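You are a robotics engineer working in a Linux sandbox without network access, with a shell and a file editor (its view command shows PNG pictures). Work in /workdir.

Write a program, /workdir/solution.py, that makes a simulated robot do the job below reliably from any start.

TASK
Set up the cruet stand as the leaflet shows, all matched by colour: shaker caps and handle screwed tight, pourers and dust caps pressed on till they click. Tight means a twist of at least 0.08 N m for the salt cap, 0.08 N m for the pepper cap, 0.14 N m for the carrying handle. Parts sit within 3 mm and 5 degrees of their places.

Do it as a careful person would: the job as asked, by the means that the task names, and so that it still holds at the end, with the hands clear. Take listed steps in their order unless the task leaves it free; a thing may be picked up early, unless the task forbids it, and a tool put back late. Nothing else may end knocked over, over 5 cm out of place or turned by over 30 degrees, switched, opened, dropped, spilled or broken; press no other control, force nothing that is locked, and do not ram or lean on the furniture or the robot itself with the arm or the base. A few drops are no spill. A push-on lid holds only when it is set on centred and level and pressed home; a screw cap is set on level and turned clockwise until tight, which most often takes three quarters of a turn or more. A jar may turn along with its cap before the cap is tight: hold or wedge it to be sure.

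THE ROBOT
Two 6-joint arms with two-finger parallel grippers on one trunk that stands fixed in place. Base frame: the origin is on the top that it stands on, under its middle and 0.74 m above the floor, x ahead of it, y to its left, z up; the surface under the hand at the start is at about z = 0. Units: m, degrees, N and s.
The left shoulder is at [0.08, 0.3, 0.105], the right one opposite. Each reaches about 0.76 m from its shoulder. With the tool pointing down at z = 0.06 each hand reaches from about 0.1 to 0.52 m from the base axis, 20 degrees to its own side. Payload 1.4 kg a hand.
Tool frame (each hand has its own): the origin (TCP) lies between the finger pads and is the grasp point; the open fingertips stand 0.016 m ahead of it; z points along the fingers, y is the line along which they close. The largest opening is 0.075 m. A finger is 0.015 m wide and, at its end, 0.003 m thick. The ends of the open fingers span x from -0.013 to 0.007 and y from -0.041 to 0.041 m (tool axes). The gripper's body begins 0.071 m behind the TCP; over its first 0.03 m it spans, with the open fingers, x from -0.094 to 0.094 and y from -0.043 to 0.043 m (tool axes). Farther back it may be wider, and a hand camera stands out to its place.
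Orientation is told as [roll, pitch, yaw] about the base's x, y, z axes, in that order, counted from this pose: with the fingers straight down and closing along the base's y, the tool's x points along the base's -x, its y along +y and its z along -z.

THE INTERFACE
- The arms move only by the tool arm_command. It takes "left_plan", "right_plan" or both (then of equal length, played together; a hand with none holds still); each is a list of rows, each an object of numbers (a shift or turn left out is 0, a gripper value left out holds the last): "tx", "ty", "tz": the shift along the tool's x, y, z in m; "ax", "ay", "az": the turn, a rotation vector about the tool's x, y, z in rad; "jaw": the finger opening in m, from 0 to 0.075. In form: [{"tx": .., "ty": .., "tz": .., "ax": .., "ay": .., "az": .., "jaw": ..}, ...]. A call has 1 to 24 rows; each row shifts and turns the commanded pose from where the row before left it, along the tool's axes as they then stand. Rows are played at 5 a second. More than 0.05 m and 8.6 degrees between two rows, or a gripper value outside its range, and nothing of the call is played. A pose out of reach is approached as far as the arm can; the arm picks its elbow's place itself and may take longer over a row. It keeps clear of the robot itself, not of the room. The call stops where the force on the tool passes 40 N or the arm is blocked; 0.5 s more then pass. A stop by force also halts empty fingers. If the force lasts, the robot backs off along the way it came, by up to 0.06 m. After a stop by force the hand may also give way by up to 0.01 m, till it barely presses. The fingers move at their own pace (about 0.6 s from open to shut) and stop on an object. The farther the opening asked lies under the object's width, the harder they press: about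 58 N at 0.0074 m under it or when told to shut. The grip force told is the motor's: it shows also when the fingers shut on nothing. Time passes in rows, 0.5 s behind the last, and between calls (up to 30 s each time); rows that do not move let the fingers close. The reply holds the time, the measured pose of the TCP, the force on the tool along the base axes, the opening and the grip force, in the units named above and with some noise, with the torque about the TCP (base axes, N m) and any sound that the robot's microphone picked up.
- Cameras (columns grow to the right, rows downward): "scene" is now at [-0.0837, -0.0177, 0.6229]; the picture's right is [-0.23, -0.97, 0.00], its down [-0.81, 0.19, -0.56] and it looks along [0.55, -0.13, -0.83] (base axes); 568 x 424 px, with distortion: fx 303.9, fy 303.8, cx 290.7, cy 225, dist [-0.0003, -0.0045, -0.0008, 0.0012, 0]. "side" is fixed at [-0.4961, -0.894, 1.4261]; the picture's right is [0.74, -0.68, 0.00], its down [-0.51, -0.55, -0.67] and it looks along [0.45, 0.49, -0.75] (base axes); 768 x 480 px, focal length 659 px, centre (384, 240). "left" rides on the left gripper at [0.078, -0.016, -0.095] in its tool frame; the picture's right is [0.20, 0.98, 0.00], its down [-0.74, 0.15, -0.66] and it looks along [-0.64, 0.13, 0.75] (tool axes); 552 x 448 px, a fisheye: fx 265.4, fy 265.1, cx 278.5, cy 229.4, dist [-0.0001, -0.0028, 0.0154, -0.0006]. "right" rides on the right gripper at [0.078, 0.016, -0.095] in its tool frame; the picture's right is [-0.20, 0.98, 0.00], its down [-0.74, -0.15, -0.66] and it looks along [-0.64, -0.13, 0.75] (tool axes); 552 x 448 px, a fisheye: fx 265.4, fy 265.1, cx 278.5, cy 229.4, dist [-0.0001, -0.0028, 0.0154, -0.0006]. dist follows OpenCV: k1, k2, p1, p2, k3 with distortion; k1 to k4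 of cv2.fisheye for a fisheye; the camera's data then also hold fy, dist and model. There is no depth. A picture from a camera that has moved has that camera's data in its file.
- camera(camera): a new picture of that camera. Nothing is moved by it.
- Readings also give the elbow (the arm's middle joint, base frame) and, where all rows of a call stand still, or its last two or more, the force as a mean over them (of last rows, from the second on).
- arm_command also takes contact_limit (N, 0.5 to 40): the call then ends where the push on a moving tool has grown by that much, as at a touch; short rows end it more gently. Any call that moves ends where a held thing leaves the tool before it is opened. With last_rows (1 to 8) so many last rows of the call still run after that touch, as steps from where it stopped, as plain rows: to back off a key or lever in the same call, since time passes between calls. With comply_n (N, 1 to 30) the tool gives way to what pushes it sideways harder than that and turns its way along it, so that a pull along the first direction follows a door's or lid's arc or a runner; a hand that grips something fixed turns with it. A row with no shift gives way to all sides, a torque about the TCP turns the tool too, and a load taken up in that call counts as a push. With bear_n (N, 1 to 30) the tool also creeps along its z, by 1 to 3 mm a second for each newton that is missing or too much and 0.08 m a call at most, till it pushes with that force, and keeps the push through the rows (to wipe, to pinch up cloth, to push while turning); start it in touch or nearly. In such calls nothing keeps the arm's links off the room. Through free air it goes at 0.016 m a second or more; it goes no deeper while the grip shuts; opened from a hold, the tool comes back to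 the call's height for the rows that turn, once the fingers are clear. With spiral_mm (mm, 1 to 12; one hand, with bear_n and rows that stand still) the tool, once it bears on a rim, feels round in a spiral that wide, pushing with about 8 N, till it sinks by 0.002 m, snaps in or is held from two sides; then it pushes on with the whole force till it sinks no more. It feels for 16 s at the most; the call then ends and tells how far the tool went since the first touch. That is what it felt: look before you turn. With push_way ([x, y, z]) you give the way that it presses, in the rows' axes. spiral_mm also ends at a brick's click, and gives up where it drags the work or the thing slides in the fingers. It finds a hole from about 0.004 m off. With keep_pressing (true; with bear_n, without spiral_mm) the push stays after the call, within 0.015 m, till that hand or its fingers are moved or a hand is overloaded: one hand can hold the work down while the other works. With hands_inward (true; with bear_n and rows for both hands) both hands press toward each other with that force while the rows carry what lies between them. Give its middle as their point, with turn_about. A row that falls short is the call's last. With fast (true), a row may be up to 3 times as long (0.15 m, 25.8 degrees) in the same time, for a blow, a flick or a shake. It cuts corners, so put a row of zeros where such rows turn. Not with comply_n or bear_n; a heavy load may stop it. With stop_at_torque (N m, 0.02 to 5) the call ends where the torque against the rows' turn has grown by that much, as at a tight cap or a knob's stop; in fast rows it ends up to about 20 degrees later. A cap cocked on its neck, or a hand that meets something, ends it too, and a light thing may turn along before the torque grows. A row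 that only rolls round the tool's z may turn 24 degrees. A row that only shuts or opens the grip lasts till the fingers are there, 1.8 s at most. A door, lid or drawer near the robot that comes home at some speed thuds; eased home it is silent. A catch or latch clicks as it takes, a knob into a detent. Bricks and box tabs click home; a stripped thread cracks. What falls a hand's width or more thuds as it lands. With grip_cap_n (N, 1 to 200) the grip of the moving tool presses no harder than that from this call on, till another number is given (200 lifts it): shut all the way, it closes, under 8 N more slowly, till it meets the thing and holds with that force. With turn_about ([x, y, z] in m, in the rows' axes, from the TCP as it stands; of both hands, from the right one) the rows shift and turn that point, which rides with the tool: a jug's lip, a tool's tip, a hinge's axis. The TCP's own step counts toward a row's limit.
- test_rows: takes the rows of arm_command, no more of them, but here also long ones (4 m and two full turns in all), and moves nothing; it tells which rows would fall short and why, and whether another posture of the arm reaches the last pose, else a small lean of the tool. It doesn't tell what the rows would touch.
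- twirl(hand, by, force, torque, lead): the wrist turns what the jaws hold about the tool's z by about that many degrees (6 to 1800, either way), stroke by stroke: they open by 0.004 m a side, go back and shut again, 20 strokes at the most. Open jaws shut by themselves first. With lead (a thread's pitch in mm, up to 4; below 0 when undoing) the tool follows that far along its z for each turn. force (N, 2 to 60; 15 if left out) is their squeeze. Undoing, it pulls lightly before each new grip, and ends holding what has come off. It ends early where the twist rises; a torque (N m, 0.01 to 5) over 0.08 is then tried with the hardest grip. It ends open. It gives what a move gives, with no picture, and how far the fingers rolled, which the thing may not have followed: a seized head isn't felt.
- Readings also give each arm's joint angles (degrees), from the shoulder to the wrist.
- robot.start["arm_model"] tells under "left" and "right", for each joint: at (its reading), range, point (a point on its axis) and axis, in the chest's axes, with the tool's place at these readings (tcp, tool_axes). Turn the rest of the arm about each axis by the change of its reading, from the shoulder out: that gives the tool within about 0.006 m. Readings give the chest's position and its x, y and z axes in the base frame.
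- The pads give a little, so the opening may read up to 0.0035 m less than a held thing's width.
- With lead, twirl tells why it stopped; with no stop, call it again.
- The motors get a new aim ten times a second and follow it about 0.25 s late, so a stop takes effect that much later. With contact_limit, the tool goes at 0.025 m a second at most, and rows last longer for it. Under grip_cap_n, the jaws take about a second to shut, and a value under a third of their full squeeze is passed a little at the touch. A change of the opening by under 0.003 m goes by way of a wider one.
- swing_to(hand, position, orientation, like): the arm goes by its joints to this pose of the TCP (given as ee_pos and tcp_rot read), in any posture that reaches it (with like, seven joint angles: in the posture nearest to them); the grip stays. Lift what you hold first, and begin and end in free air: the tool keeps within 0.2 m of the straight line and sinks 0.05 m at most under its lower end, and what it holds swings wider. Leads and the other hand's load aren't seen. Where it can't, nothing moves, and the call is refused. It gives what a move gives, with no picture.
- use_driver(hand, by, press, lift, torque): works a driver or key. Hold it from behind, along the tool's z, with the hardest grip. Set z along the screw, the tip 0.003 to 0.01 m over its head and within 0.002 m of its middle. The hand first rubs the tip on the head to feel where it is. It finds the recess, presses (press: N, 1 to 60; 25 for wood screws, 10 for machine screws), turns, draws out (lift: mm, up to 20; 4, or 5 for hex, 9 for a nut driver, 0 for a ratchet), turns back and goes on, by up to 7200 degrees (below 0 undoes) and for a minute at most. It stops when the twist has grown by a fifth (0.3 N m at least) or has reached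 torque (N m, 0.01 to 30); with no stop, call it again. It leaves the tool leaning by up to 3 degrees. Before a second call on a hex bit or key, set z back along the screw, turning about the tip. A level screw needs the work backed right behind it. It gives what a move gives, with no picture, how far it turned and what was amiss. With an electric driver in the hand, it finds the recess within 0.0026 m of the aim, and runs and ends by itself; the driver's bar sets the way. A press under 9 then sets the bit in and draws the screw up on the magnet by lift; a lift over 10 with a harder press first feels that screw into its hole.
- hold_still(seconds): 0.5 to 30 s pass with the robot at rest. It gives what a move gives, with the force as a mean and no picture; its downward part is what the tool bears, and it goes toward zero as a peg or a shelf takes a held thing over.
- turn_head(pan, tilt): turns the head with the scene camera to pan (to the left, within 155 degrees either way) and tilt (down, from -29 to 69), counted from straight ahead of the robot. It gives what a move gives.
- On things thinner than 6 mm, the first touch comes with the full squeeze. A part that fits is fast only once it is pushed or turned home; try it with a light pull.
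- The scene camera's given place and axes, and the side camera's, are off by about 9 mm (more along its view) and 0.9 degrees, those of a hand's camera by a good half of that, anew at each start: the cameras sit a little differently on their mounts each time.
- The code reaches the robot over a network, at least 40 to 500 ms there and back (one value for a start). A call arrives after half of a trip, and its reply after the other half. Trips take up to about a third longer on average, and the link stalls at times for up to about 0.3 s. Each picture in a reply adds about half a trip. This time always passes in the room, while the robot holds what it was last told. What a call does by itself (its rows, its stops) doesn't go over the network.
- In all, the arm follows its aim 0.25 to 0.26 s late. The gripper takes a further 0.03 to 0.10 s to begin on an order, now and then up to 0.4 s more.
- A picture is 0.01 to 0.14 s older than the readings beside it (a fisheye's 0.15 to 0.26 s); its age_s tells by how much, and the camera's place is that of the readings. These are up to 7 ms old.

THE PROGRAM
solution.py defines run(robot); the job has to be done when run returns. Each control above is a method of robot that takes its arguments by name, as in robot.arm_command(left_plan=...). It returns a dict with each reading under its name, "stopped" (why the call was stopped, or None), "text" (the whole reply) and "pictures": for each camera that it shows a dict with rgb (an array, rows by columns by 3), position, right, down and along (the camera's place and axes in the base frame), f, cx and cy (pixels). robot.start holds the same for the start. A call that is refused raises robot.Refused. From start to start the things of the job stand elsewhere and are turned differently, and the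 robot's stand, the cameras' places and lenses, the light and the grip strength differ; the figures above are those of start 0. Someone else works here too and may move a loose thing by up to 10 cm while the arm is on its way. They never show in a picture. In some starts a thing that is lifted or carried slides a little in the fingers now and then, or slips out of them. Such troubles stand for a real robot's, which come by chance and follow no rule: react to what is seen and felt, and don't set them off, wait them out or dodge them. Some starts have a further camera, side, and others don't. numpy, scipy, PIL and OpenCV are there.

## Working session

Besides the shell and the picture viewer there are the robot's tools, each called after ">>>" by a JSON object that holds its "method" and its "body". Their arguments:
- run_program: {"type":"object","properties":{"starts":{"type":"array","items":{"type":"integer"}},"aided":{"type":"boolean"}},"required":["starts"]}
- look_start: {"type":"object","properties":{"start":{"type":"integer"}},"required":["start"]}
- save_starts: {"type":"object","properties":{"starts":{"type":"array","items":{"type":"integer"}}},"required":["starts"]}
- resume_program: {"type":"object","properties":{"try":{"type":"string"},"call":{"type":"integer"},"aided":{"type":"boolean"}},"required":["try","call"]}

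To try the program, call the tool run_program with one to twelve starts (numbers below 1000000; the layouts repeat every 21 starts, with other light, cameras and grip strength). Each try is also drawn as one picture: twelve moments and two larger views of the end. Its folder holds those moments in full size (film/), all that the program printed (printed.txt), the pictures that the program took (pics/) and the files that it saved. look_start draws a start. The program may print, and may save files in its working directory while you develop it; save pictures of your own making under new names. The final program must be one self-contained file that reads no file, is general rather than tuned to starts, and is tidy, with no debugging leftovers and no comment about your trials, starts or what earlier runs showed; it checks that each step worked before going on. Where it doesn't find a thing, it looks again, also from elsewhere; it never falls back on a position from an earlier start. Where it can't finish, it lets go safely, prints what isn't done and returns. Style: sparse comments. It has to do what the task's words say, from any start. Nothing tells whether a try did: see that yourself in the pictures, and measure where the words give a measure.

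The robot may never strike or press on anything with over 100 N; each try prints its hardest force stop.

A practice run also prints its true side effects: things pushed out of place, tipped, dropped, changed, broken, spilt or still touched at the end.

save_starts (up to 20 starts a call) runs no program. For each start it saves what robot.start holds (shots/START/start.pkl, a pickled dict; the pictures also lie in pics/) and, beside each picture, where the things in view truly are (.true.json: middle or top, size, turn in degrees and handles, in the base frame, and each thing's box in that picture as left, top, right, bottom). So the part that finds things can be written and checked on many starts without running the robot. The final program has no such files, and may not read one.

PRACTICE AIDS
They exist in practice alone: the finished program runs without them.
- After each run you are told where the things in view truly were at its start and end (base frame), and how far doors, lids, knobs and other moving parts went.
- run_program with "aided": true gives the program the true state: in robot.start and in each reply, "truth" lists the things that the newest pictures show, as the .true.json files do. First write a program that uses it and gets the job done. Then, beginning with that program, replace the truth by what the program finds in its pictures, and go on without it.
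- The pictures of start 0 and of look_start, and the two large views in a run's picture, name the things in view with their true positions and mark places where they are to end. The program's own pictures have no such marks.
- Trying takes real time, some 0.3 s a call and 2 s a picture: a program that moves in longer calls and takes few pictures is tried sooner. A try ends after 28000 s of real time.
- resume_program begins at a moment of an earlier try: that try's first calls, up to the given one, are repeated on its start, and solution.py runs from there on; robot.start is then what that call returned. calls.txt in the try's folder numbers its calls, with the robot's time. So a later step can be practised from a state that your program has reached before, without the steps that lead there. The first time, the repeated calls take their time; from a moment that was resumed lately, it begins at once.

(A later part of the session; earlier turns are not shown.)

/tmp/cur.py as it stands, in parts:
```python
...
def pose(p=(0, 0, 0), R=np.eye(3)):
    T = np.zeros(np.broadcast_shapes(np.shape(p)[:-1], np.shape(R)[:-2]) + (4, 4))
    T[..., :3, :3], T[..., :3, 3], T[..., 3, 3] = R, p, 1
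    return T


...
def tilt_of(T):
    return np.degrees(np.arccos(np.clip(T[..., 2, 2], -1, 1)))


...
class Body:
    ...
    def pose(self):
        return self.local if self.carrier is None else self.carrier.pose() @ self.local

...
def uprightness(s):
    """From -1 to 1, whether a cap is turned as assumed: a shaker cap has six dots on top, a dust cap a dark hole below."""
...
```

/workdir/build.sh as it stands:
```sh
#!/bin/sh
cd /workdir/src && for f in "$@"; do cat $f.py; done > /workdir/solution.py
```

View /workdir/out/m.png

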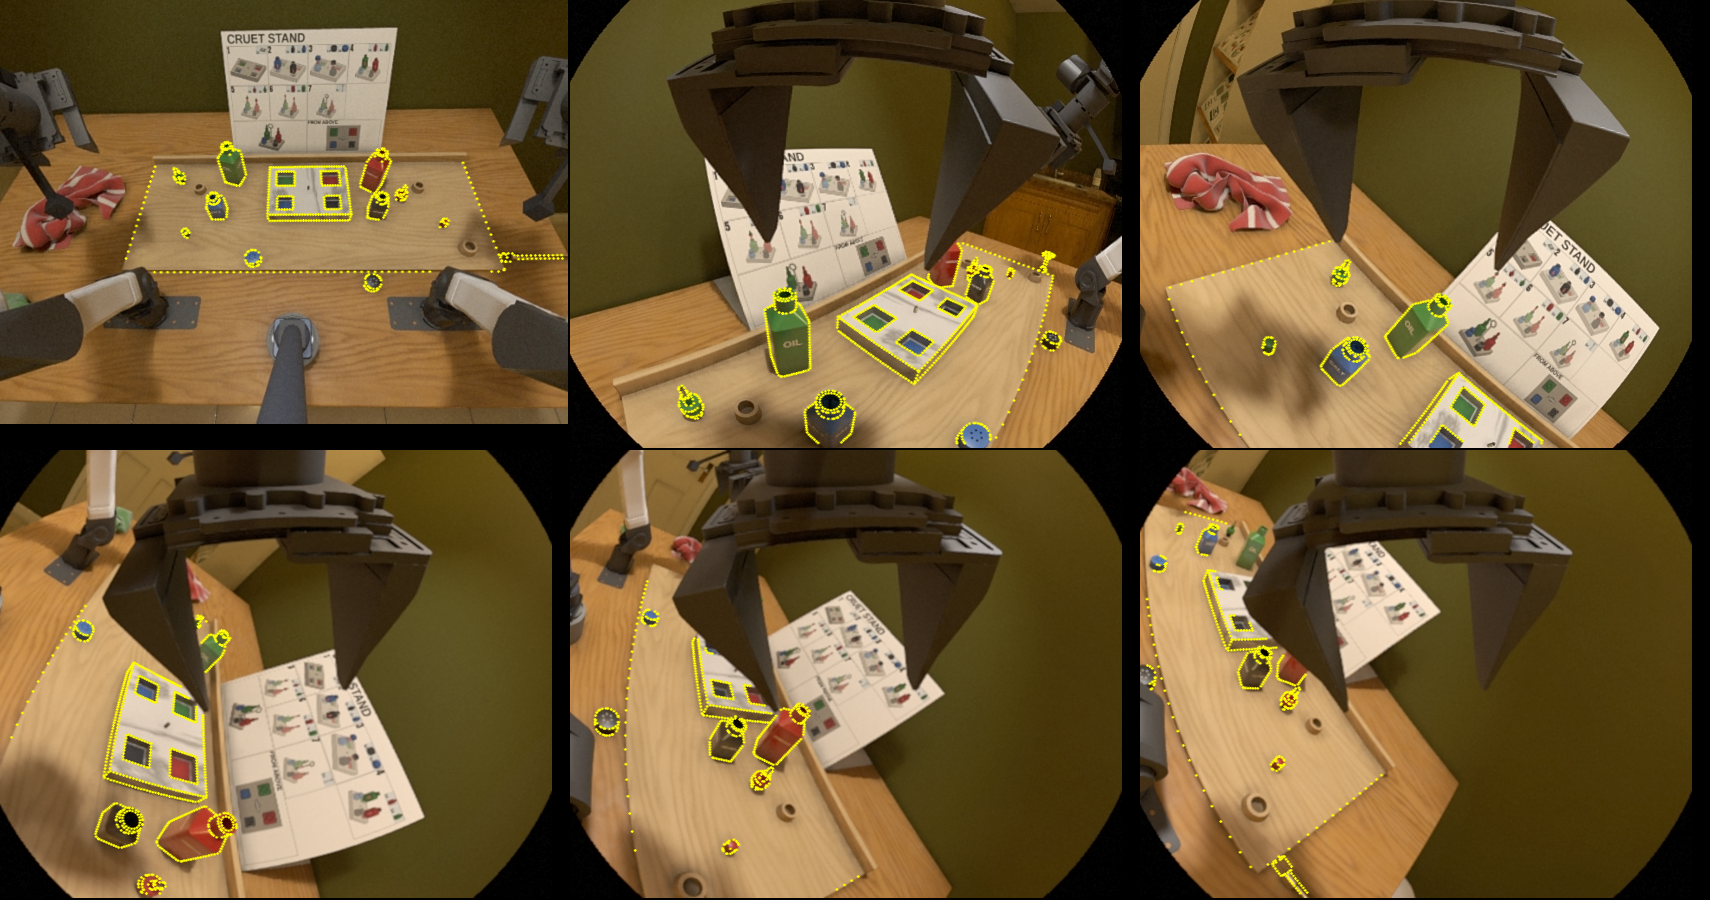

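```bash
cd /workdir/tools; ./e <<'E'
sub('find',"""    clear = uprightness(s) > 0.5 if 'cap' in thing.kind else thing.girth * s.scale > 6
""","""    if 'cap' in thing.kind:
        clear = uprightness(s) > 0.5 and (tilt_of(thing.pose()) < 90 or s.scale > 1100)
    else:
        clear = s.scale > (600 if thing.kind == 'handle' else 6 / thing.girth)
""")
E
(python3 p1.py 0 1 2 3 4 5 6 7 8 9 10 > /tmp/a.txt 2>&1 & python3 p1.py 11 12 13 14 15 16 17 18 19 20 > /tmp/b.txt 2>&1; wait); cat /tmp/a.txt /tmp/b.txt | cut -c1-260
```

```text
0 l10/34 r20/34 l10/8 [l20/6:150] r10/8 [r10/6:190] l20/55 r20/55 l30/21 [l30] r30/21 [r30] l40/11 r30/11 r80/100 [r80/105:90] 2.1s
1 l20/34 r30/34 l10/8 [l10/6:180] r10/8 [r10/6:160] l20/55 r20/55 l30/21 [l30] r30/21 [r30] l30/11 r30/11 r50/176 [l80/105:90] 2.4s
2 l10/34 r20/34 l10/8 [l10/6:180] r10/6 [r10/6:190] l20/55 r10/55 l30/21 [r30] r20/23 [r20] l30/11 r30/11 (r-90>[ 0.18 -0.1 ] t92 14s) r80/100 [r80/105:90] 16.5s
3 l20/34 r30/34 r10/8 [r20/6:160] r10/6 [r10/6:190] l30/55 r10/55 l40/21 [r30] r20/23 [r30] l40/11 r30/11 r40/176 [r80/105:100] 2.2s
4 r10/34 r10/34 l10/8 [l10/6:180] r-30/8 [r10/6:190] l20/55 r10/55 l30/21 [r30] r20/23 [r20] l30/11 r30/11 r70/85 [r80/105:90] 2.2s
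5 l10/34 r10/34 l20/8 [l20/6:150] r10/8 [r10/6:190] l20/55 r20/55 l30/21 [l30] r30/21 [r30] l40/11 r30/11 l80/85 [r80/105:90] 1.9s
6 r10/34 r30/34 r10/8 [r20/6:150] r10/8 [r10/6:190] l30/55 r10/55 l40/21 [r30] r20/23 [r30] r30/8 r30/8 r90/80 [r80/105:100] 2.3s
7 l10/34 r20/34 l10/8 [l10/6:180] r10/8 [r10/6:160] l20/55 r20/55 l30/21 [l30] r30/21 [r30] l30/11 r30/11 r50/176 [l80/105:90] 1.9s
8 l20/34 r10/34 l10/8 [l20/6:150] r10/8 [r10/6:190] l20/55 r20/55 l30/21 [l30] r30/21 [r30] l40/11 r30/11 r70/85 [r80/105:90] 2.0s
9 l40/34 r30/34 l10/8 [l10/6:180] r10/8 [r10/6:160] l20/55 r20/55 l30/21 [l30] r30/21 [r30] l30/11 r30/11 r70/85 [l80/105:90] 2.1s
10 l20/34 r10/34 l10/8 [l10/6:180] r10/8 [r10/6:160] l20/55 r20/55 l30/21 [l30] r30/21 [r30] l30/11 r30/11 l80/100 [l80/105:90] 2.1s
11 l10/34 r10/34 l10/8 [l10/6:180] r10/8 [r10/6:160] l20/55 r20/55 l30/21 [l30] r30/21 [r30] l30/11 r30/11 r90/100 [l80/105:90] 2.1s
12 l30/34 r10/34 l10/8 [l10/6:180] r10/8 [r10/6:160] l20/55 r20/55 l30/21 [l30] r30/21 [r30] l30/11 r30/11 r50/176 [l80/105:90] 2.5s
13 l10/34 r30/34 (r-135>[ 0.39 -0.38] t90 7s) r75/8 [l10/6:180] r10/8 [r10/6:160] l20/55 r20/55 l30/21 [l30] r30/21 [r30] l30/11 r30/11 r80/100 [l80/105:90] 9.4s
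14 l10/34 r10/34 l10/6 [l10/6:180] r10/8 [r10/6:160] l20/55 r20/55 l30/23 [l30] r30/23 [r30] l30/11 r30/8 l80/100 [l80/105:90] 2.5s
15 l20/34 r0/34 r10/8 [r20/6:150] r10/8 [r10/6:190] l30/55 r10/55 l40/21 [r30] r20/23 [r30] l40/11 r30/11 r80/100 [r80/105:100] 2.2s
16 r20/34 r10/34 l10/8 [l10/6:180] r10/8 [r10/6:190] l20/55 r10/55 l30/21 [r30] r20/23 [r20] l30/11 r-40/8 r40/176 [r80/105:90] 2.3s
17 l0/34 l20/34 l10/8 [l10/6:190] l20/8 [l10/6:160] l10/55 l40/55 l20/23 [l30] r50/21 [l30] l30/11 l30/11 l80/100 [l80/105:100] 2.3s
18 l10/34 r10/34 l10/8 [l10/6:180] r10/8 [r10/6:160] l20/55 r20/55 l30/21 [l30] r30/21 [r30] l30/11 r30/11 r80/100 [l80/105:90] 2.0s
19 l20/34 r10/34 l10/8 [l10/6:180] r10/8 [r10/6:160] l20/55 r20/55 l30/21 [l30] r30/21 [r30] l30/11 r30/11 l80/100 [l80/105:90] 2.1s
20 l30/34 r20/34 l10/8 [l10/6:180] r10/8 [r10/6:160] l20/55 r20/55 l30/23 [l30] r30/21 [r30] l30/8 r30/11 r50/176 [l80/105:90] 2.2s
```

```bash
cd /workdir; ./build.sh geo vision parts belief arm bench things plan find job dev main; python3 -c "import ast;ast.parse(open('solution.py').read())"; rm -rf old/src_020; cp -r src old/src_020; df -h /workdir | tail -1; free -g | head -2
```

```text
/dev/vda        252G  8.0G   74G  10% /
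               total        used        free      shared  buff/cache   available
Mem:               3           0           3           0           0           3
```

>>> {"method": "run_program", "body": {"starts": [88,89,92,93,95,97,98,99,100,101], "aided": true}}

```text
start 88: the program ran to its end; ended at 1989 s after 1031 calls; force stops 0; side effects: none; picture: runs/020_start88/film.png
truly, at the start (base frame, m): oil cruet middle [0.402, 0.105, 0.071], turned -67.0 degrees; vinegar cruet middle [0.399, -0.196, 0.071], turned 78.0 degrees; salt shaker middle [0.273, 0.096, 0.047], turned 6.0 degrees; pepper shaker middle [0.311, -0.296, 0.047], turned 106.0 degrees; oil pourer middle [0.339, 0.18, 0.039], turned 132.0 degrees; oil dust cap middle [0.257, 0.232, 0.023], turned -90.0 degrees; vinegar pourer middle [0.427, -0.379, 0.039], turned -170.0 degrees; vinegar dust cap middle [0.257, -0.402, 0.023], turned 173.0 degrees; salt cap middle [0.174, 0.133, 0.02], turned 77.0 degrees; pepper cap middle [0.145, -0.212, 0.017], turned 118.0 degrees; carrying handle middle [0.239, -0.485, 0.101], turned -162.0 degrees; cruet base middle [0.357, -0.038, 0.032], turned -90.0 degrees; cruet leaflet middle [0.601, -0.09, 0.133], turned -88.0 degrees; cruet board middle [0.317, -0.038, 0.019], turned -90.0 degrees; red striped towel middle [0.305, 0.582, 0.019], its own corners [[0.279, 0.669, 0.013], [0.214, 0.549, 0.001], [0.292, 0.473, 0.002], [0.478, 0.622, 0.002]], 31% lying open
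truly, at the end (base frame, m): oil cruet middle [0.395, 0.021, 0.081], turned -1.0 degrees; vinegar cruet middle [0.394, -0.094, 0.081], turned 90.0 degrees; salt shaker middle [0.319, 0.021, 0.057], turned -4.0 degrees; pepper shaker middle [0.318, -0.095, 0.057], turned 86.0 degrees; oil pourer middle [0.395, 0.021, 0.153], turned 111.0 degrees; oil dust cap middle [0.395, 0.021, 0.177], turned -123.0 degrees; vinegar pourer middle [0.394, -0.094, 0.153], turned -129.0 degrees; vinegar dust cap middle [0.394, -0.094, 0.177], turned -63.0 degrees; salt cap middle [0.319, 0.021, 0.087], turned -125.0 degrees; pepper cap middle [0.318, -0.095, 0.087], turned 93.0 degrees; carrying handle middle [0.358, -0.037, 0.141], turned -116.0 degrees; red striped towel middle [0.305, 0.582, 0.019], its own corners [[0.279, 0.669, 0.013], [0.214, 0.549, 0.001], [0.292, 0.473, 0.002], [0.478, 0.622, 0.002]], 31% lying open; green napkin middle [0.049, 0.633, 0.02], its own corners [[0.071, 0.618, 0.001], [0.033, 0.513, 0.001], [0.096, 0.593, 0.011], [0.032, 0.777, 0.001]], 18% lying open; cruet base middle [0.358, -0.037, 0.032], turned -90.0 degrees; cruet board middle [0.317, -0.038, 0.019], turned -90.0 degrees
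The cruet stand is set up.

start 89: the program ran to its end; ended at 1776 s after 1003 calls; force stops 1, the hardest at 40 N; side effects: none; picture: runs/020_start89/film.png
truly, at the start (base frame, m): oil cruet middle [0.475, 0.121, 0.071], turned 58.0 degrees; vinegar cruet middle [0.472, -0.258, 0.071], turned 19.0 degrees; salt shaker middle [0.327, 0.183, 0.047], turned -22.0 degrees; pepper shaker middle [0.348, -0.184, 0.047], turned 126.0 degrees; oil pourer middle [0.401, 0.286, 0.039], turned 6.0 degrees; oil dust cap middle [0.309, 0.291, 0.023], turned -179.0 degrees; vinegar pourer middle [0.395, -0.274, 0.039], turned -170.0 degrees; vinegar dust cap middle [0.298, -0.323, 0.023], turned 101.0 degrees; salt cap middle [0.181, 0.093, 0.008], turned 25.0 degrees; pepper cap middle [0.264, -0.242, 0.02], turned -64.0 degrees; carrying handle middle [0.156, -0.421, 0.101], turned -130.0 degrees; cruet base middle [0.407, -0.038, 0.032], turned -90.0 degrees; cruet board middle [0.367, -0.038, 0.019], turned -90.0 degrees; red striped towel middle [0.355, 0.582, 0.019], its own corners [[0.329, 0.669, 0.013], [0.264, 0.549, 0.001], [0.342, 0.473, 0.002], [0.528, 0.622, 0.002]], 31% lying open; cruet leaflet middle [0.657, -0.038, 0.133], turned -90.0 degrees
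truly, at the end (base frame, m): oil cruet middle [0.449, 0.021, 0.081], turned 86.0 degrees; vinegar cruet middle [0.445, -0.094, 0.081], turned -2.0 degrees; salt shaker middle [0.373, 0.024, 0.057], turned -5.0 degrees; pepper shaker middle [0.369, -0.093, 0.057], turned 86.0 degrees; oil pourer middle [0.449, 0.021, 0.153], turned -31.0 degrees; oil dust cap middle [0.449, 0.021, 0.177], turned 137.0 degrees; vinegar pourer middle [0.445, -0.094, 0.153], turned -152.0 degrees; vinegar dust cap middle [0.445, -0.094, 0.177], turned 142.0 degrees; salt cap middle [0.373, 0.024, 0.087], turned -164.0 degrees; pepper cap middle [0.369, -0.093, 0.087], turned 98.0 degrees; carrying handle middle [0.411, -0.036, 0.141], turned -88.0 degrees; red striped towel middle [0.355, 0.582, 0.019], its own corners [[0.329, 0.669, 0.013], [0.264, 0.549, 0.001], [0.342, 0.473, 0.002], [0.528, 0.622, 0.002]], 31% lying open; green napkin middle [0.099, 0.633, 0.02], its own corners [[0.121, 0.618, 0.001], [0.083, 0.513, 0.001], [0.146, 0.593, 0.011], [0.082, 0.777, 0.001]], 18% lying open
The cruet stand is set up.

start 92: the program ran to its end; ended at 2052 s after 1038 calls; force stops 0; side effects: none; picture: runs/020_start92/film.png
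truly, at the start (base frame, m): oil cruet middle [0.408, 0.147, 0.071], turned -136.0 degrees; vinegar cruet middle [0.435, -0.273, 0.071], turned -29.0 degrees; salt shaker middle [0.332, 0.178, 0.047], turned 56.0 degrees; pepper shaker middle [0.329, -0.219, 0.047], turned 99.0 degrees; oil pourer middle [0.49, 0.197, 0.039], turned -67.0 degrees; oil dust cap middle [0.307, 0.232, 0.023], turned -90.0 degrees; vinegar pourer middle [0.405, -0.411, 0.039], turned -100.0 degrees; vinegar dust cap middle [0.285, -0.35, 0.023], turned -57.0 degrees; salt cap middle [0.261, 0.164, 0.02], turned 0.0 degrees; pepper cap middle [0.252, -0.264, 0.02], turned -17.0 degrees; carrying handle middle [0.196, -0.476, 0.101], turned 108.0 degrees; cruet base middle [0.407, -0.038, 0.032], turned -90.0 degrees; cruet board middle [0.367, -0.038, 0.019], turned -90.0 degrees; red striped towel middle [0.355, 0.582, 0.019], its own corners [[0.329, 0.669, 0.013], [0.264, 0.549, 0.001], [0.342, 0.473, 0.002], [0.528, 0.622, 0.002]], 31% lying open; cruet leaflet middle [0.657, -0.038, 0.133], turned -90.0 degrees
truly, at the end (base frame, m): oil cruet middle [0.443, 0.02, 0.081], turned -90.0 degrees; vinegar cruet middle [0.443, -0.095, 0.081], turned 0.0 degrees; salt shaker middle [0.368, 0.021, 0.057], turned 86.0 degrees; pepper shaker middle [0.367, -0.095, 0.057], turned 86.0 degrees; oil pourer middle [0.443, 0.02, 0.153], turned -91.0 degrees; oil dust cap middle [0.443, 0.02, 0.177], turned -104.0 degrees; vinegar pourer middle [0.443, -0.095, 0.153], turned -52.0 degrees; vinegar dust cap middle [0.443, -0.095, 0.177], turned -8.0 degrees; salt cap middle [0.368, 0.021, 0.087], turned 130.0 degrees; pepper cap middle [0.367, -0.095, 0.087], turned 157.0 degrees; carrying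 handle middle [0.407, -0.037, 0.141], turned -134.0 degrees; red striped towel middle [0.355, 0.582, 0.019], its own corners [[0.329, 0.669, 0.013], [0.264, 0.549, 0.001], [0.342, 0.473, 0.002], [0.528, 0.622, 0.002]], 31% lying open; green napkin middle [0.099, 0.633, 0.02], its own corners [[0.121, 0.618, 0.001], [0.083, 0.513, 0.001], [0.146, 0.593, 0.011], [0.082, 0.777, 0.001]], 18% lying open
The cruet stand is set up.

start 93: the program ran to its end; ended at 2057 s after 1093 calls; force stops 0; side effects: none; picture: runs/020_start93/film.png
truly, at the start (base frame, m): oil cruet middle [0.41, 0.23, 0.071], turned -86.0 degrees; vinegar cruet middle [0.42, -0.156, 0.071], turned -61.0 degrees; salt shaker middle [0.348, 0.226, 0.047], turned -157.0 degrees; pepper shaker middle [0.347, -0.178, 0.047], turned -90.0 degrees; oil pourer middle [0.478, 0.259, 0.039], turned -2.0 degrees; oil dust cap middle [0.272, 0.249, 0.023], turned -49.0 degrees; vinegar pourer middle [0.461, -0.228, 0.039], turned 81.0 degrees; vinegar dust cap middle [0.318, -0.329, 0.023], turned 2.0 degrees; salt cap middle [0.24, 0.15, 0.02], turned -125.0 degrees; pepper cap middle [0.223, -0.208, 0.02], turned -54.0 degrees; carrying handle middle [0.245, -0.402, 0.113], turned 13.0 degrees; cruet base middle [0.407, 0.012, 0.032], turned -90.0 degrees; cruet board middle [0.367, 0.012, 0.019], turned -90.0 degrees; cruet leaflet middle [0.651, 0.061, 0.133], turned -90.0 degrees; red striped towel middle [0.355, 0.632, 0.019], its own corners [[0.329, 0.719, 0.013], [0.264, 0.599, 0.001], [0.342, 0.523, 0.002], [0.528, 0.672, 0.002]], 31% lying open
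truly, at the end (base frame, m): oil cruet middle [0.445, 0.07, 0.081], turned -91.0 degrees; vinegar cruet middle [0.443, -0.045, 0.081], turned -91.0 degrees; salt shaker middle [0.369, 0.071, 0.057], turned 176.0 degrees; pepper shaker middle [0.367, -0.045, 0.057], turned -94.0 degrees; oil pourer middle [0.445, 0.07, 0.153], turned -17.0 degrees; oil dust cap middle [0.445, 0.07, 0.177], turned -86.0 degrees; vinegar pourer middle [0.443, -0.045, 0.153], turned 96.0 degrees; vinegar dust cap middle [0.443, -0.045, 0.177], turned 51.0 degrees; salt cap middle [0.369, 0.071, 0.087], turned 75.0 degrees; pepper cap middle [0.367, -0.045, 0.087], turned 134.0 degrees; carrying handle middle [0.408, 0.012, 0.141], turned 111.0 degrees; red striped towel middle [0.355, 0.632, 0.019], its own corners [[0.329, 0.719, 0.013], [0.264, 0.599, 0.001], [0.342, 0.523, 0.002], [0.528, 0.672, 0.002]], 31% lying open; green napkin middle [0.099, 0.683, 0.02], its own corners [[0.121, 0.668, 0.001], [0.083, 0.563, 0.001], [0.146, 0.643, 0.011], [0.082, 0.827, 0.001]], 18% lying open
vinegar cruet: the vinegar cruet has not stayed on its seat
The cruet stand is set up.

start 95: the program ran to its end; ended at 1917 s after 1035 calls; force stops 0; side effects: none; picture: runs/020_start95/film.png
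truly, at the start (base frame, m): oil cruet middle [0.44, 0.173, 0.071], turned -142.0 degrees; vinegar cruet middle [0.414, -0.163, 0.071], turned 128.0 degrees; salt shaker middle [0.334, 0.167, 0.047], turned -180.0 degrees; pepper shaker middle [0.354, -0.236, 0.047], turned 0.0 degrees; oil pourer middle [0.484, 0.292, 0.039], turned -49.0 degrees; oil dust cap middle [0.301, 0.3, 0.023], turned -94.0 degrees; vinegar pourer middle [0.464, -0.325, 0.039], turned 22.0 degrees; vinegar dust cap middle [0.307, -0.258, 0.023], turned -90.0 degrees; salt cap middle [0.277, 0.209, 0.02], turned 39.0 degrees; pepper cap middle [0.172, -0.192, 0.008], turned -15.0 degrees; carrying handle middle [0.097, -0.443, 0.007], turned -85.0 degrees; cruet base middle [0.407, 0.012, 0.032], turned -90.0 degrees; cruet board middle [0.367, 0.012, 0.019], turned -90.0 degrees; red striped towel middle [0.355, 0.632, 0.019], its own corners [[0.329, 0.719, 0.013], [0.264, 0.599, 0.001], [0.342, 0.523, 0.002], [0.528, 0.672, 0.002]], 31% lying open; cruet leaflet middle [0.657, 0.012, 0.133], turned -90.0 degrees
truly, at the end (base frame, m): oil cruet middle [0.443, 0.071, 0.081], turned -91.0 degrees; vinegar cruet middle [0.443, -0.045, 0.081], turned 90.0 degrees; salt shaker middle [0.367, 0.071, 0.057], turned 176.0 degrees; pepper shaker middle [0.367, -0.045, 0.057], turned 86.0 degrees; oil pourer middle [0.443, 0.071, 0.153], turned -84.0 degrees; oil dust cap middle [0.443, 0.071, 0.177], turned -137.0 degrees; vinegar pourer middle [0.443, -0.045, 0.153], turned 60.0 degrees; vinegar dust cap middle [0.443, -0.045, 0.177], turned -67.0 degrees; salt cap middle [0.367, 0.071, 0.087], turned -168.0 degrees; pepper cap middle [0.367, -0.045, 0.087], turned -172.0 degrees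; carrying handle middle [0.407, 0.013, 0.141], turned 110.0 degrees; red striped towel middle [0.355, 0.632, 0.019], its own corners [[0.329, 0.719, 0.013], [0.264, 0.599, 0.001], [0.342, 0.523, 0.002], [0.528, 0.672, 0.002]], 31% lying open
The cruet stand is set up.

start 97: the program ran to its end; ended at 1942 s after 1046 calls; force stops 0; side effects: none; picture: runs/020_start97/film.png
truly, at the start (base frame, m): oil cruet middle [0.447, 0.202, 0.071], turned -90.0 degrees; vinegar cruet middle [0.406, -0.159, 0.071], turned -14.0 degrees; salt shaker middle [0.361, 0.152, 0.047], turned 109.0 degrees; pepper shaker middle [0.347, -0.178, 0.047], turned -90.0 degrees; oil pourer middle [0.478, 0.288, 0.039], turned -134.0 degrees; oil dust cap middle [0.273, 0.226, 0.023], turned 105.0 degrees; vinegar pourer middle [0.464, -0.238, 0.039], turned -49.0 degrees; vinegar dust cap middle [0.307, -0.258, 0.023], turned -90.0 degrees; salt cap middle [0.146, 0.145, 0.008], turned -156.0 degrees; pepper cap middle [0.189, -0.124, 0.015], turned -133.0 degrees; carrying handle middle [0.291, -0.393, 0.113], turned 109.0 degrees; cruet base middle [0.407, 0.012, 0.032], turned -90.0 degrees; cruet board middle [0.367, 0.012, 0.019], turned -90.0 degrees; red striped towel middle [0.355, 0.632, 0.019], its own corners [[0.329, 0.719, 0.013], [0.264, 0.599, 0.001], [0.342, 0.523, 0.002], [0.528, 0.672, 0.002]], 31% lying open; cruet leaflet middle [0.653, 0.005, 0.133], turned -92.0 degrees
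truly, at the end (base frame, m): oil cruet middle [0.443, 0.071, 0.081], turned -91.0 degrees; vinegar cruet middle [0.443, -0.045, 0.081], turned -1.0 degrees; salt shaker middle [0.368, 0.071, 0.057], turned 176.0 degrees; pepper shaker middle [0.367, -0.045, 0.057], turned -94.0 degrees; oil pourer middle [0.443, 0.071, 0.153], turned -159.0 degrees; oil dust cap middle [0.443, 0.071, 0.177], turned 84.0 degrees; vinegar pourer middle [0.443, -0.045, 0.153], turned -31.0 degrees; vinegar dust cap middle [0.443, -0.045, 0.177], turned -49.0 degrees; salt cap middle [0.368, 0.071, 0.087], turned 32.0 degrees; pepper cap middle [0.367, -0.045, 0.087], turned -93.0 degrees; carrying handle middle [0.408, 0.013, 0.141], turned -154.0 degrees; red striped towel middle [0.355, 0.632, 0.019], its own corners [[0.329, 0.719, 0.013], [0.264, 0.599, 0.001], [0.342, 0.523, 0.002], [0.528, 0.672, 0.002]], 31% lying open; green napkin middle [0.099, 0.683, 0.02], its own corners [[0.121, 0.668, 0.001], [0.083, 0.563, 0.001], [0.146, 0.643, 0.011], [0.082, 0.827, 0.001]], 18% lying open
The cruet stand is set up.

start 98: the program ran to its end; ended at 1757 s after 915 calls; force stops 0; side effects: none; picture: runs/020_start98/film.png
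truly, at the start (base frame, m): oil cruet middle [0.419, 0.154, 0.071], turned 110.0 degrees; vinegar cruet middle [0.485, -0.202, 0.071], turned -179.0 degrees; salt shaker middle [0.347, 0.202, 0.047], turned -90.0 degrees; pepper shaker middle [0.37, -0.164, 0.047], turned 44.0 degrees; oil pourer middle [0.427, 0.255, 0.039], turned -77.0 degrees; oil dust cap middle [0.302, 0.266, 0.023], turned 117.0 degrees; vinegar pourer middle [0.439, -0.31, 0.039], turned 9.0 degrees; vinegar dust cap middle [0.329, -0.328, 0.023], turned 160.0 degrees; salt cap middle [0.182, 0.175, 0.008], turned 149.0 degrees; pepper cap middle [0.241, -0.121, 0.02], turned -122.0 degrees; carrying handle middle [0.192, -0.348, 0.101], turned 47.0 degrees; cruet base middle [0.407, 0.012, 0.032], turned -90.0 degrees; cruet board middle [0.367, 0.012, 0.019], turned -90.0 degrees; red striped towel middle [0.355, 0.632, 0.019], its own corners [[0.329, 0.719, 0.013], [0.264, 0.599, 0.001], [0.342, 0.523, 0.002], [0.528, 0.672, 0.002]], 31% lying open; cruet leaflet middle [0.657, 0.012, 0.133], turned -90.0 degrees
truly, at the end (base frame, m): oil cruet middle [0.411, 0.19, 0.035], turned 87.0 degrees; vinegar cruet middle [0.442, -0.045, 0.081], turned 180.0 degrees; salt shaker middle [0.368, 0.071, 0.057], turned -90.0 degrees; pepper shaker middle [0.367, -0.046, 0.057], turned -4.0 degrees; oil pourer middle [0.483, 0.186, 0.035], turned -93.0 degrees; oil dust cap middle [0.508, 0.184, 0.035], turned 87.0 degrees; vinegar pourer middle [0.442, -0.045, 0.153], turned 66.0 degrees; vinegar dust cap middle [0.329, -0.328, 0.023], turned 160.0 degrees; salt cap middle [0.368, 0.071, 0.087], turned -22.0 degrees; pepper cap middle [0.367, -0.046, 0.087], turned 30.0 degrees; carrying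 handle middle [0.192, -0.348, 0.101], turned 47.0 degrees; red striped towel middle [0.355, 0.632, 0.019], its own corners [[0.329, 0.719, 0.013], [0.264, 0.599, 0.001], [0.342, 0.523, 0.002], [0.528, 0.672, 0.002]], 31% lying open; green napkin middle [0.099, 0.683, 0.02], its own corners [[0.121, 0.668, 0.001], [0.083, 0.563, 0.001], [0.146, 0.643, 0.011], [0.082, 0.827, 0.001]], 18% lying open
salt shaker: the salt shaker is not seen where it should be
oil dust cap: the left hand cannot reach there
oil dust cap: the oil dust cap cannot be grasped where it lies
oil dust cap: the oil dust cap or its seat has not been found
oil dust cap: the oil dust cap cannot be grasped where it lies
oil dust cap: the oil dust cap or its seat has not been found
oil dust cap: the oil dust cap or its seat has not been found
oil dust cap: the oil dust cap or its seat has not been found
oil dust cap: the oil dust cap or its seat has not been found
the oil dust cap could not be fitted
Not done: oil dust cap, vinegar dust cap, carrying handle

start 99: the program ran to its end; ended at 2572 s after 1329 calls; force stops 0; side effects: none; picture: runs/020_start99/film.png
truly, at the start (base frame, m): oil cruet middle [0.479, 0.057, 0.071], turned -50.0 degrees; vinegar cruet middle [0.412, -0.259, 0.071], turned 111.0 degrees; salt shaker middle [0.36, 0.114, 0.047], turned 131.0 degrees; pepper shaker middle [0.373, -0.346, 0.047], turned 139.0 degrees; oil pourer middle [0.486, 0.19, 0.039], turned 172.0 degrees; oil dust cap middle [0.331, 0.223, 0.023], turned 15.0 degrees; vinegar pourer middle [0.407, -0.447, 0.039], turned -121.0 degrees; vinegar dust cap middle [0.317, -0.383, 0.023], turned -69.0 degrees; salt cap middle [0.279, 0.125, 0.02], turned -112.0 degrees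; pepper cap middle [0.273, -0.316, 0.02], turned 167.0 degrees; carrying handle middle [0.22, -0.515, 0.113], turned -129.0 degrees; cruet board middle [0.367, -0.088, 0.019], turned -90.0 degrees; cruet base middle [0.407, -0.088, 0.032], turned -90.0 degrees; red striped towel middle [0.355, 0.532, 0.019], its own corners [[0.329, 0.619, 0.013], [0.264, 0.499, 0.001], [0.342, 0.423, 0.002], [0.528, 0.572, 0.002]], 31% lying open; cruet leaflet middle [0.647, -0.096, 0.133], turned -90.0 degrees; green napkin middle [0.099, 0.583, 0.02], its own corners [[0.121, 0.568, 0.001], [0.083, 0.463, 0.001], [0.146, 0.543, 0.011], [0.082, 0.727, 0.001]], 18% lying open
truly, at the end (base frame, m): oil cruet middle [0.443, -0.03, 0.081], turned 1.0 degrees; vinegar cruet middle [0.443, -0.145, 0.081], turned 90.0 degrees; salt shaker middle [0.367, -0.03, 0.057], turned 86.0 degrees; pepper shaker middle [0.367, -0.146, 0.057], turned 177.0 degrees; oil pourer middle [0.443, -0.03, 0.153], turned 151.0 degrees; oil dust cap middle [0.443, -0.03, 0.177], turned -30.0 degrees; vinegar pourer middle [0.443, -0.145, 0.153], turned -86.0 degrees; vinegar dust cap middle [0.443, -0.145, 0.177], turned -23.0 degrees; salt cap middle [0.367, -0.03, 0.087], turned 6.0 degrees; pepper cap middle [0.367, -0.146, 0.087], turned -9.0 degrees; carrying handle middle [0.48, -0.088, 0.045], turned 119.0 degrees; red striped towel middle [0.355, 0.532, 0.019], its own corners [[0.329, 0.619, 0.013], [0.264, 0.499, 0.001], [0.342, 0.423, 0.002], [0.528, 0.572, 0.002]], 31% lying open; green napkin middle [0.099, 0.583, 0.02], its own corners [[0.121, 0.568, 0.001], [0.083, 0.463, 0.001], [0.146, 0.543, 0.011], [0.082, 0.727, 0.001]], 18% lying open; cruet board middle [0.367, -0.088, 0.019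], turned -90.0 degrees; cruet base middle [0.407, -0.088, 0.032], turned -90.0 degrees
oil dust cap: the oil dust cap is not seen where it should be
carrying handle: the carrying handle does not go in
carrying handle: the carrying handle or its seat has not been found
carrying handle: the carrying handle or its seat has not been found
carrying handle: the carrying handle or its seat has not been found
carrying handle: the carrying handle or its seat has not been found
carrying handle: the carrying handle or its seat has not been found
carrying handle: the carrying handle or its seat has not been found
carrying handle: the carrying handle or its seat has not been found
the carrying handle could not be fitted
Not done: carrying handle

start 100: the program ran to its end; ended at 2239 s after 1078 calls; force stops 0; side effects: none; picture: runs/020_start100/film.png
truly, at the start (base frame, m): oil cruet middle [0.363, 0.151, 0.071], turned 55.0 degrees; vinegar cruet middle [0.431, -0.183, 0.071], turned 42.0 degrees; salt shaker middle [0.272, 0.132, 0.047], turned 20.0 degrees; pepper shaker middle [0.347, -0.179, 0.047], turned -50.0 degrees; oil pourer middle [0.368, 0.308, 0.039], turned 55.0 degrees; oil dust cap middle [0.253, 0.28, 0.023], turned -177.0 degrees; vinegar pourer middle [0.428, -0.332, 0.039], turned 64.0 degrees; vinegar dust cap middle [0.257, -0.308, 0.023], turned -90.0 degrees; salt cap middle [0.221, 0.227, 0.02], turned -89.0 degrees; pepper cap middle [0.205, -0.158, 0.02], turned 93.0 degrees; carrying handle middle [0.213, -0.353, 0.113], turned 153.0 degrees; cruet base middle [0.357, -0.038, 0.032], turned -90.0 degrees; cruet board middle [0.317, -0.038, 0.019], turned -90.0 degrees; red striped towel middle [0.305, 0.582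, 0.019], its own corners [[0.279, 0.669, 0.013], [0.214, 0.549, 0.001], [0.292, 0.473, 0.002], [0.478, 0.622, 0.002]], 31% lying open; cruet leaflet middle [0.603, -0.041, 0.133], turned -92.0 degrees
truly, at the end (base frame, m): oil cruet middle [0.395, 0.021, 0.081], turned 89.0 degrees; vinegar cruet middle [0.394, -0.094, 0.081], turned 0.0 degrees; salt shaker middle [0.319, 0.022, 0.057], turned 86.0 degrees; pepper shaker middle [0.318, -0.094, 0.057], turned 176.0 degrees; oil pourer middle [0.395, 0.021, 0.153], turned 16.0 degrees; oil dust cap middle [0.395, 0.021, 0.177], turned 113.0 degrees; vinegar pourer middle [0.394, -0.094, 0.153], turned 101.0 degrees; vinegar dust cap middle [0.394, -0.094, 0.177], turned -59.0 degrees; salt cap middle [0.319, 0.022, 0.087], turned -3.0 degrees; pepper cap middle [0.318, -0.094, 0.087], turned -127.0 degrees; carrying handle middle [0.359, -0.036, 0.141], turned 178.0 degrees; red striped towel middle [0.305, 0.582, 0.019], its own corners [[0.279, 0.669, 0.013], [0.214, 0.549, 0.001], [0.292, 0.473, 0.002], [0.478, 0.622, 0.002]], 31% lying open; green napkin middle [0.049, 0.633, 0.02], its own corners [[0.071, 0.618, 0.001], [0.033, 0.513, 0.001], [0.096, 0.593, 0.011], [0.032, 0.777, 0.001]], 18% lying open
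The cruet stand is set up.

start 101: the program ran to its end; ended at 2074 s after 1013 calls; force stops 0; side effects: none; picture: runs/020_start101/film.png
truly, at the start (base frame, m): oil cruet middle [0.418, 0.256, 0.071], turned 99.0 degrees; vinegar cruet middle [0.457, -0.102, 0.071], turned 163.0 degrees; salt shaker middle [0.386, 0.325, 0.047], turned -62.0 degrees; pepper shaker middle [0.379, -0.047, 0.047], turned -76.0 degrees; oil pourer middle [0.488, 0.38, 0.039], turned 132.0 degrees; oil dust cap middle [0.325, 0.349, 0.023], turned 135.0 degrees; vinegar pourer middle [0.427, -0.173, 0.041], turned -90.0 degrees; vinegar dust cap middle [0.31, -0.188, 0.023], turned 136.0 degrees; salt cap middle [0.277, 0.307, 0.02], turned -59.0 degrees; pepper cap middle [0.173, -0.098, 0.008], turned 159.0 degrees; carrying handle middle [0.162, -0.211, 0.101], turned 174.0 degrees; cruet board middle [0.367, 0.112, 0.019], turned -90.0 degrees; cruet base middle [0.407, 0.112, 0.032], turned -90.0 degrees; cruet leaflet middle [0.661, 0.112, 0.133], turned -89.0 degrees; red striped towel middle [0.355, 0.732, 0.019], its own corners [[0.329, 0.819, 0.013], [0.264, 0.699, 0.001], [0.342, 0.623, 0.002], [0.528, 0.772, 0.002]], 31% lying open
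truly, at the end (base frame, m): oil cruet middle [0.443, 0.17, 0.081], turned 89.0 degrees; vinegar cruet middle [0.443, 0.055, 0.081], turned 180.0 degrees; salt shaker middle [0.368, 0.171, 0.057], turned 176.0 degrees; pepper shaker middle [0.367, 0.055, 0.057], turned -4.0 degrees; oil pourer middle [0.443, 0.17, 0.153], turned 108.0 degrees; oil dust cap middle [0.443, 0.17, 0.177], turned 101.0 degrees; vinegar pourer middle [0.443, 0.055, 0.153], turned -75.0 degrees; vinegar dust cap middle [0.443, 0.055, 0.177], turned 162.0 degrees; salt cap middle [0.368, 0.171, 0.087], turned 118.0 degrees; pepper cap middle [0.367, 0.055, 0.087], turned 41.0 degrees; carrying handle middle [0.407, 0.112, 0.141], turned -133.0 degrees; cruet base middle [0.407, 0.112, 0.032], turned -90.0 degrees; cruet board middle [0.367, 0.112, 0.019], turned -90.0 degrees
pepper cap: the fingers do not come to rest round the pepper cap
pepper cap: the fingers do not come to rest round the pepper cap
The cruet stand is set up.
```

```bash
cd /workdir; cat tools/t.sh tools/calls.py; grep -n "== oil dust cap" runs/020_start98/trace.txt | head -2; awk '/== oil dust cap/{f=1} f' runs/020_start98/trace.txt | grep -v "guess\|  try\|handle \[" | cut -c1-210 | head -90
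```

```text
#!/bin/sh
# t.sh RUN [first-call last-call] [grep -v pattern]
awk -v a=${2:-0} -v b=${3:-99999} '{n=substr($1,2)+0; if(n>=a&&n<=b)print}' /workdir/runs/$1/trace.txt | grep -v -E "${4:-guess}" | sed -e 's/np.float64//g' -e 's/np.float32//g' -e 's/[()]//g' -e 's/  */ /g' -e 's/\[ /[/g' -e 's/ \]/]/g' -e 's/\. / /g' -e 's/\.\]/]/g' -e 's/\(\.[0-9][0-9]\)[0-9]*/\1/g' | cut -c1-170
"""calls.py RUN a b side [thing]: joints, forces, truth per call"""
from u import *
L=pickle.load(open(f'/workdir/runs/{sys.argv[1]}/log.pkl','rb')); side=sys.argv[4]; name=' '.join(sys.argv[5:])
for i in range(int(sys.argv[2]),int(sys.argv[3])+1):
    n,k,r=L[i]; t=[x for x in r.get('truth',[]) if x['name']==name]
    s=f"{i} {n} {k.get('camera','')}{len(k.get(side+'_plan',[])) or ''} "
    if side+'_ee_pos' in r: s+=f"{r['time_s']:.0f}s p{np.array(r[side+'_ee_pos'])*1000} q{np.array(r[side+'_joint angles'])[[0,1,3,4,5,6]]} F{r[side+'_wrist_force']} w{r[side+'_width']*1000:.1f} {r.get('stopped') or ''} {r.get('heard') or ''}"
    if t: s+=f" T{np.array(t[0]['centre'])*1000} t{t[0].get('tilt')}"
    print(' '.join(s.split()))
866:[636 1113s] == oil dust cap 
993:[701 1245s] == oil dust cap 
[636 1113s] == oil dust cap 
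[636 1113s] pick left 30 11.0 
[641 1122s]       sees oil dust cap [(np.float64(0.65), np.float64(1.0), np.float64(1.0)), (np.float64(0.77), np.float64(1.0), np.float64(1.0))] 
[644 1126s]       sees oil dust cap [(np.float64(0.75), np.float64(1.0), np.float64(1.0))] 
[646 1129s]       sees oil dust cap [(np.float64(0.74), np.float64(0.97), np.float64(1.0))] 
[646 1129s] reach miss [-0.2 -1.4 -0.3] 
[647 1132s] width 14.3 15.0 
[649 1134s]       sees oil dust cap [(np.float64(0.84), np.float64(0.78), np.float64(0.51))] 
[649 1134s]    hold changed [-0.5  0.   0.4] 1.8 
[651 1139s]       sees oil dust cap [(np.float64(0.88), np.float64(0.75), np.float64(0.49))] 
[651 1139s]    hold changed [-0.6  0.1  0.8] 0.7 
[653 1139s]       sees oil pourer [(np.float64(0.69), np.float64(0.96), np.float64(0.87)), (np.float64(0.56), np.float64(1.0), np.float64(0.83))] 
[658 1148s]       sees oil dust cap [(np.float64(0.76), np.float64(0.68), np.float64(0.52)), (np.float64(0.61), np.float64(0.99), np.float64(0.48))] 
[658 1148s]    hold changed [ 1.5 -0.1 -2.1] 0.4 
[662 1153s]       sees oil dust cap [(np.float64(0.76), np.float64(0.77), np.float64(0.46)), (np.float64(0.67), np.float64(0.93), np.float64(0.52))] 
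[662 1153s]    hold changed [ 0.3 -0.1 -0.4] 0.4 
[662 1153s] entry miss [-0.9 -0.2] tilt 0.9 yaw -0.6 h 15.5 | est [-3.4  1.4 28.6] t1.5 y-53.1 true [-4.  1. 28.] t3 y145
[663 1158s] in 8 | est [-0.5 -0.7 12. ] t1.1 y-53.0 true [-1. -1. 12.] t1 y145
[664 1162s]    TEXT  snap 
[666 1162s]       sees oil dust cap [(np.float64(0.64), np.float64(0.63), np.float64(0.57)), (np.float64(0.62), np.float64(0.94), np.float64(0.3))] 
[666 1162s]    hold changed [ 1.1 -0.1 -0.3] 9.8 
[666 1162s] down | est [-1.   0.6 -0.2] t10.0 y-52.1 true [-1.  0. -0.] t1 y145
[674 1176s]       sees oil dust cap [(np.float64(0.65), np.float64(0.69), np.float64(0.64)), (np.float64(0.48), np.float64(0.98), np.float64(0.32))] 
[674 1176s]    hold changed [-0.  -0.  -0.1] 1.2 
[674 1176s] entry miss [-0.1  0.9] tilt 1.6 yaw 0.0 h 5.2 | est [-1.4  1.3 18.2] t2.1 y-52.5 true [ 3. -2. -1.] t8 y145
[674 1176s] TROUBLE the left hand cannot reach there 
[677 1180s]       sees oil dust cap [(np.float64(0.63), np.float64(0.62), np.float64(0.66))] 
[677 1180s]    hold changed [-0.4 -0.   0.5] 0.1 
[679 1190s]    TEXT stopped in row 11 (left hand): the arm was blocked (hand on something outside); the commanded pose is now the   
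[681 1193s]    TEXT stopped in row 9 (left hand): the arm was blocked (hand on something outside); the commanded pose is now the m  
[683 1199s]    TEXT  pop 
[692 1216s] base 0.90 
[692 1216s] examined oct:2 vct*1 ssr*1 psr*1 opr:143/t-84 vpr*1 scp*1 pcp*0 odcp:570/t-90 vdcp*3 che*2 cpu110
[692 1216s] visit oil pourer [479.2  97.8 149.8] 
[695 1223s] examined oct*1 vct*1 ssr*1 psr*1 opr:12 vpr*1 scp*1 pcp*0 odcp*12/t-67 vdcp*3 che*2 cpu112
[695 1223s] visit oil pourer [500.3 180.6  22.6] 
[697 1231s] examined oct*0 vct*1 ssr*1 psr*1 opr:1 vpr*1 scp*1 pcp*1 odcp:7/t-72 vdcp*3 che*2 cpu114
[697 1231s] visit oil pourer [494.  177.5  32.2] 
[700 1241s] examined oct*0 vct*1 ssr*1 psr*1 opr*4 vpr*1 scp*1 pcp*1 odcp*8/t-70 vdcp*2 che*2 cpu116
[701 1245s] == oil dust cap 
[701 1245s] TROUBLE the oil dust cap cannot be grasped where it lies 
[705 1262s] base 0.90 
[705 1262s] examined oct*1 vct*1 ssr*1 psr*1 opr*4 vpr*1 scp*1 pcp*1 odcp:568/t-90 vdcp*3 che*1 cpu128
[705 1262s] visit oil dust cap [127.7 588.4   7.9] 
[707 1267s] examined oct*1 vct*1 ssr*1 psr*1 opr*4 vpr*1 scp*1 pcp*1 odcp:-- vdcp*3 che*1 cpu128
[710 1275s] examined oct*1 vct*1 ssr*1 psr*1 opr*4 vpr*1 scp*1 pcp*1 odcp:-- vdcp*2 che*1 cpu129
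[713 1282s] examined oct*1 vct*1 ssr*1 psr*1 opr*4 vpr*1 scp*1 pcp*1 odcp:-- vdcp*2 che*1 cpu131
[719 1292s] examined oct*1 vct*1 ssr*1 psr*1 opr*4 vpr*1 scp*1 pcp*1 odcp:-- vdcp*2 che*1 cpu131
[722 1299s] examined oct*1 vct*1 ssr*1 psr*1 opr*4 vpr*1 scp*1 pcp*1 odcp:-- vdcp*2 che*1 cpu132
[725 1307s] examined oct*2 vct*1 ssr*1 psr*1 opr*4 vpr*1 scp*1 pcp*1 odcp:-- vdcp*2 che*2 cpu134
[728 1314s] examined oct*2 vct*1 ssr*1 psr*1 opr*4 vpr*1 scp*1 pcp*1 odcp:-- vdcp*2 che*2 cpu134
[731 1321s] examined oct*2 vct*1 ssr*1 psr*1 opr*4 vpr*1 scp*1 pcp*1 odcp:-- vdcp*2 che*2 cpu136
[734 1328s] examined oct*1 vct*1 ssr*1 psr*1 opr*3 vpr*1 scp*1 pcp*1 odcp:-- vdcp*2 che*2 cpu137
[737 1334s] examined oct*1 vct*1 ssr*1 psr*1 opr*3 vpr*1 scp*1 pcp*1 odcp:2 vdcp*2 che*2 cpu138
[737 1334s] visit oil dust cap [516.4 177.6  32.8] 
[740 1342s] examined oct*1 vct*1 ssr*1 psr*1 opr*2 vpr*1 scp*1 pcp*1 odcp:2 vdcp*2 che*2 cpu139
[740 1342s] visit oil dust cap [517.5 178.   33.2] 
[742 1345s] examined oct*0 vct*1 ssr*1 psr*1 opr*2 vpr*1 scp*1 pcp*1 odcp:2 vdcp*2 che*2 cpu140
[743 1348s] == oil dust cap 
[743 1348s] TROUBLE the oil dust cap or its seat has not been found 
[747 1355s] base 0.91 
[747 1355s] examined oct*1 vct*1 ssr*1 psr*1 opr*3 vpr*1 scp*1 pcp*1 odcp:570/t-90 vdcp*3 che*2 cpu141
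[747 1355s] visit oil dust cap [122.4 585.9   7.8] 
[749 1360s] examined oct*1 vct*1 ssr*1 psr*1 opr*3 vpr*1 scp*1 pcp*1 odcp:-- vdcp*3 che*2 cpu142
[752 1368s] examined oct*1 vct*1 ssr*1 psr*1 opr*3 vpr*1 scp*1 pcp*1 odcp:-- vdcp*2 che*1 cpu143
[756 1374s] examined oct*2 vct*1 ssr*1 psr*1 opr*3 vpr*1 scp*1 pcp*1 odcp:4 vdcp*2 che*1 cpu144
[756 1374s] visit oil dust cap [515.5 179.1  33.2] 
[758 1379s] examined oct*1 vct*1 ssr*1 psr*1 opr*3 vpr*1 scp*1 pcp*1 odcp:2 vdcp*2 che*1 cpu145
[758 1379s] visit oil dust cap [517.1 178.1  33. ] 
[760 1382s] examined oct*1 vct*1 ssr*1 psr*1 opr*2 vpr*1 scp*1 pcp*1 odcp*9/t-65 vdcp*2 che*1 cpu146
[761 1385s] == oil dust cap 
[761 1385s] TROUBLE the oil dust cap cannot be grasped where it lies 
[765 1403s] base 0.90 
[765 1403s] examined oct*1 vct*1 ssr*1 psr*1 opr*3 vpr*1 scp*1 pcp*1 odcp:567/t-90 vdcp*3 che*1 cpu159
[765 1403s] visit oil dust cap [126.2 585.3   7.7] 
[767 1409s] examined oct*1 vct*1 ssr*1 psr*1 opr*3 vpr*1 scp*1 pcp*1 odcp:-- vdcp*3 che*1 cpu160
[770 1418s] examined oct*1 vct*1 ssr*1 psr*1 opr*3 vpr*1 scp*1 pcp*1 odcp:-- vdcp*2 che*2 cpu161
[773 1426s] examined oct*1 vct*1 ssr*1 psr*1 opr*3 vpr*1 scp*1 pcp*1 odcp:-- vdcp*2 che*2 cpu162
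[776 1433s] examined oct*1 vct*1 ssr*1 psr*1 opr*3 vpr*1 scp*1 pcp*1 odcp:-- vdcp*2 che*2 cpu163
[780 1442s] examined oct*1 vct*1 ssr*1 psr*1 opr*3 vpr*1 scp*1 pcp*1 odcp:-- vdcp*2 che*2 cpu165
[783 1450s] examined oct*2 vct*1 ssr*1 psr*1 opr*3 vpr*1 scp*1 pcp*1 odcp:-- vdcp*2 che*2 cpu166
[786 1458s] examined oct*2 vct*1 ssr*1 psr*1 opr*3 vpr*1 scp*1 pcp*1 odcp:-- vdcp*2 che*2 cpu168
[789 1465s] examined oct*2 vct*1 ssr*1 psr*1 opr*3 vpr*1 scp*1 pcp*1 odcp:-- vdcp*2 che*2 cpu169
[793 1472s] examined oct*2 vct*1 ssr*1 psr*1 opr*3 vpr*1 scp*1 pcp*1 odcp:-- vdcp*2 che*2 cpu170
[796 1479s] examined oct*1 vct*1 ssr*1 psr*1 opr*3 vpr*1 scp*1 pcp*1 odcp:2 vdcp*2 che*2 cpu172
[796 1479s] visit oil dust cap [516.9 176.4  33.4] 
[799 1488s] examined oct*1 vct*1 ssr*1 psr*1 opr*3 vpr*1 scp*1 pcp*1 odcp:1 vdcp*2 che*2 cpu173
[799 1488s] visit oil dust cap [518.8 178.1  32.7] 
[801 1493s] examined oct*1 vct*1 ssr*1 psr*1 opr*3 vpr*1 scp*1 pcp*1 odcp:8/t-60 vdcp*2 che*2 cpu174
[802 1495s] == oil dust cap 
```

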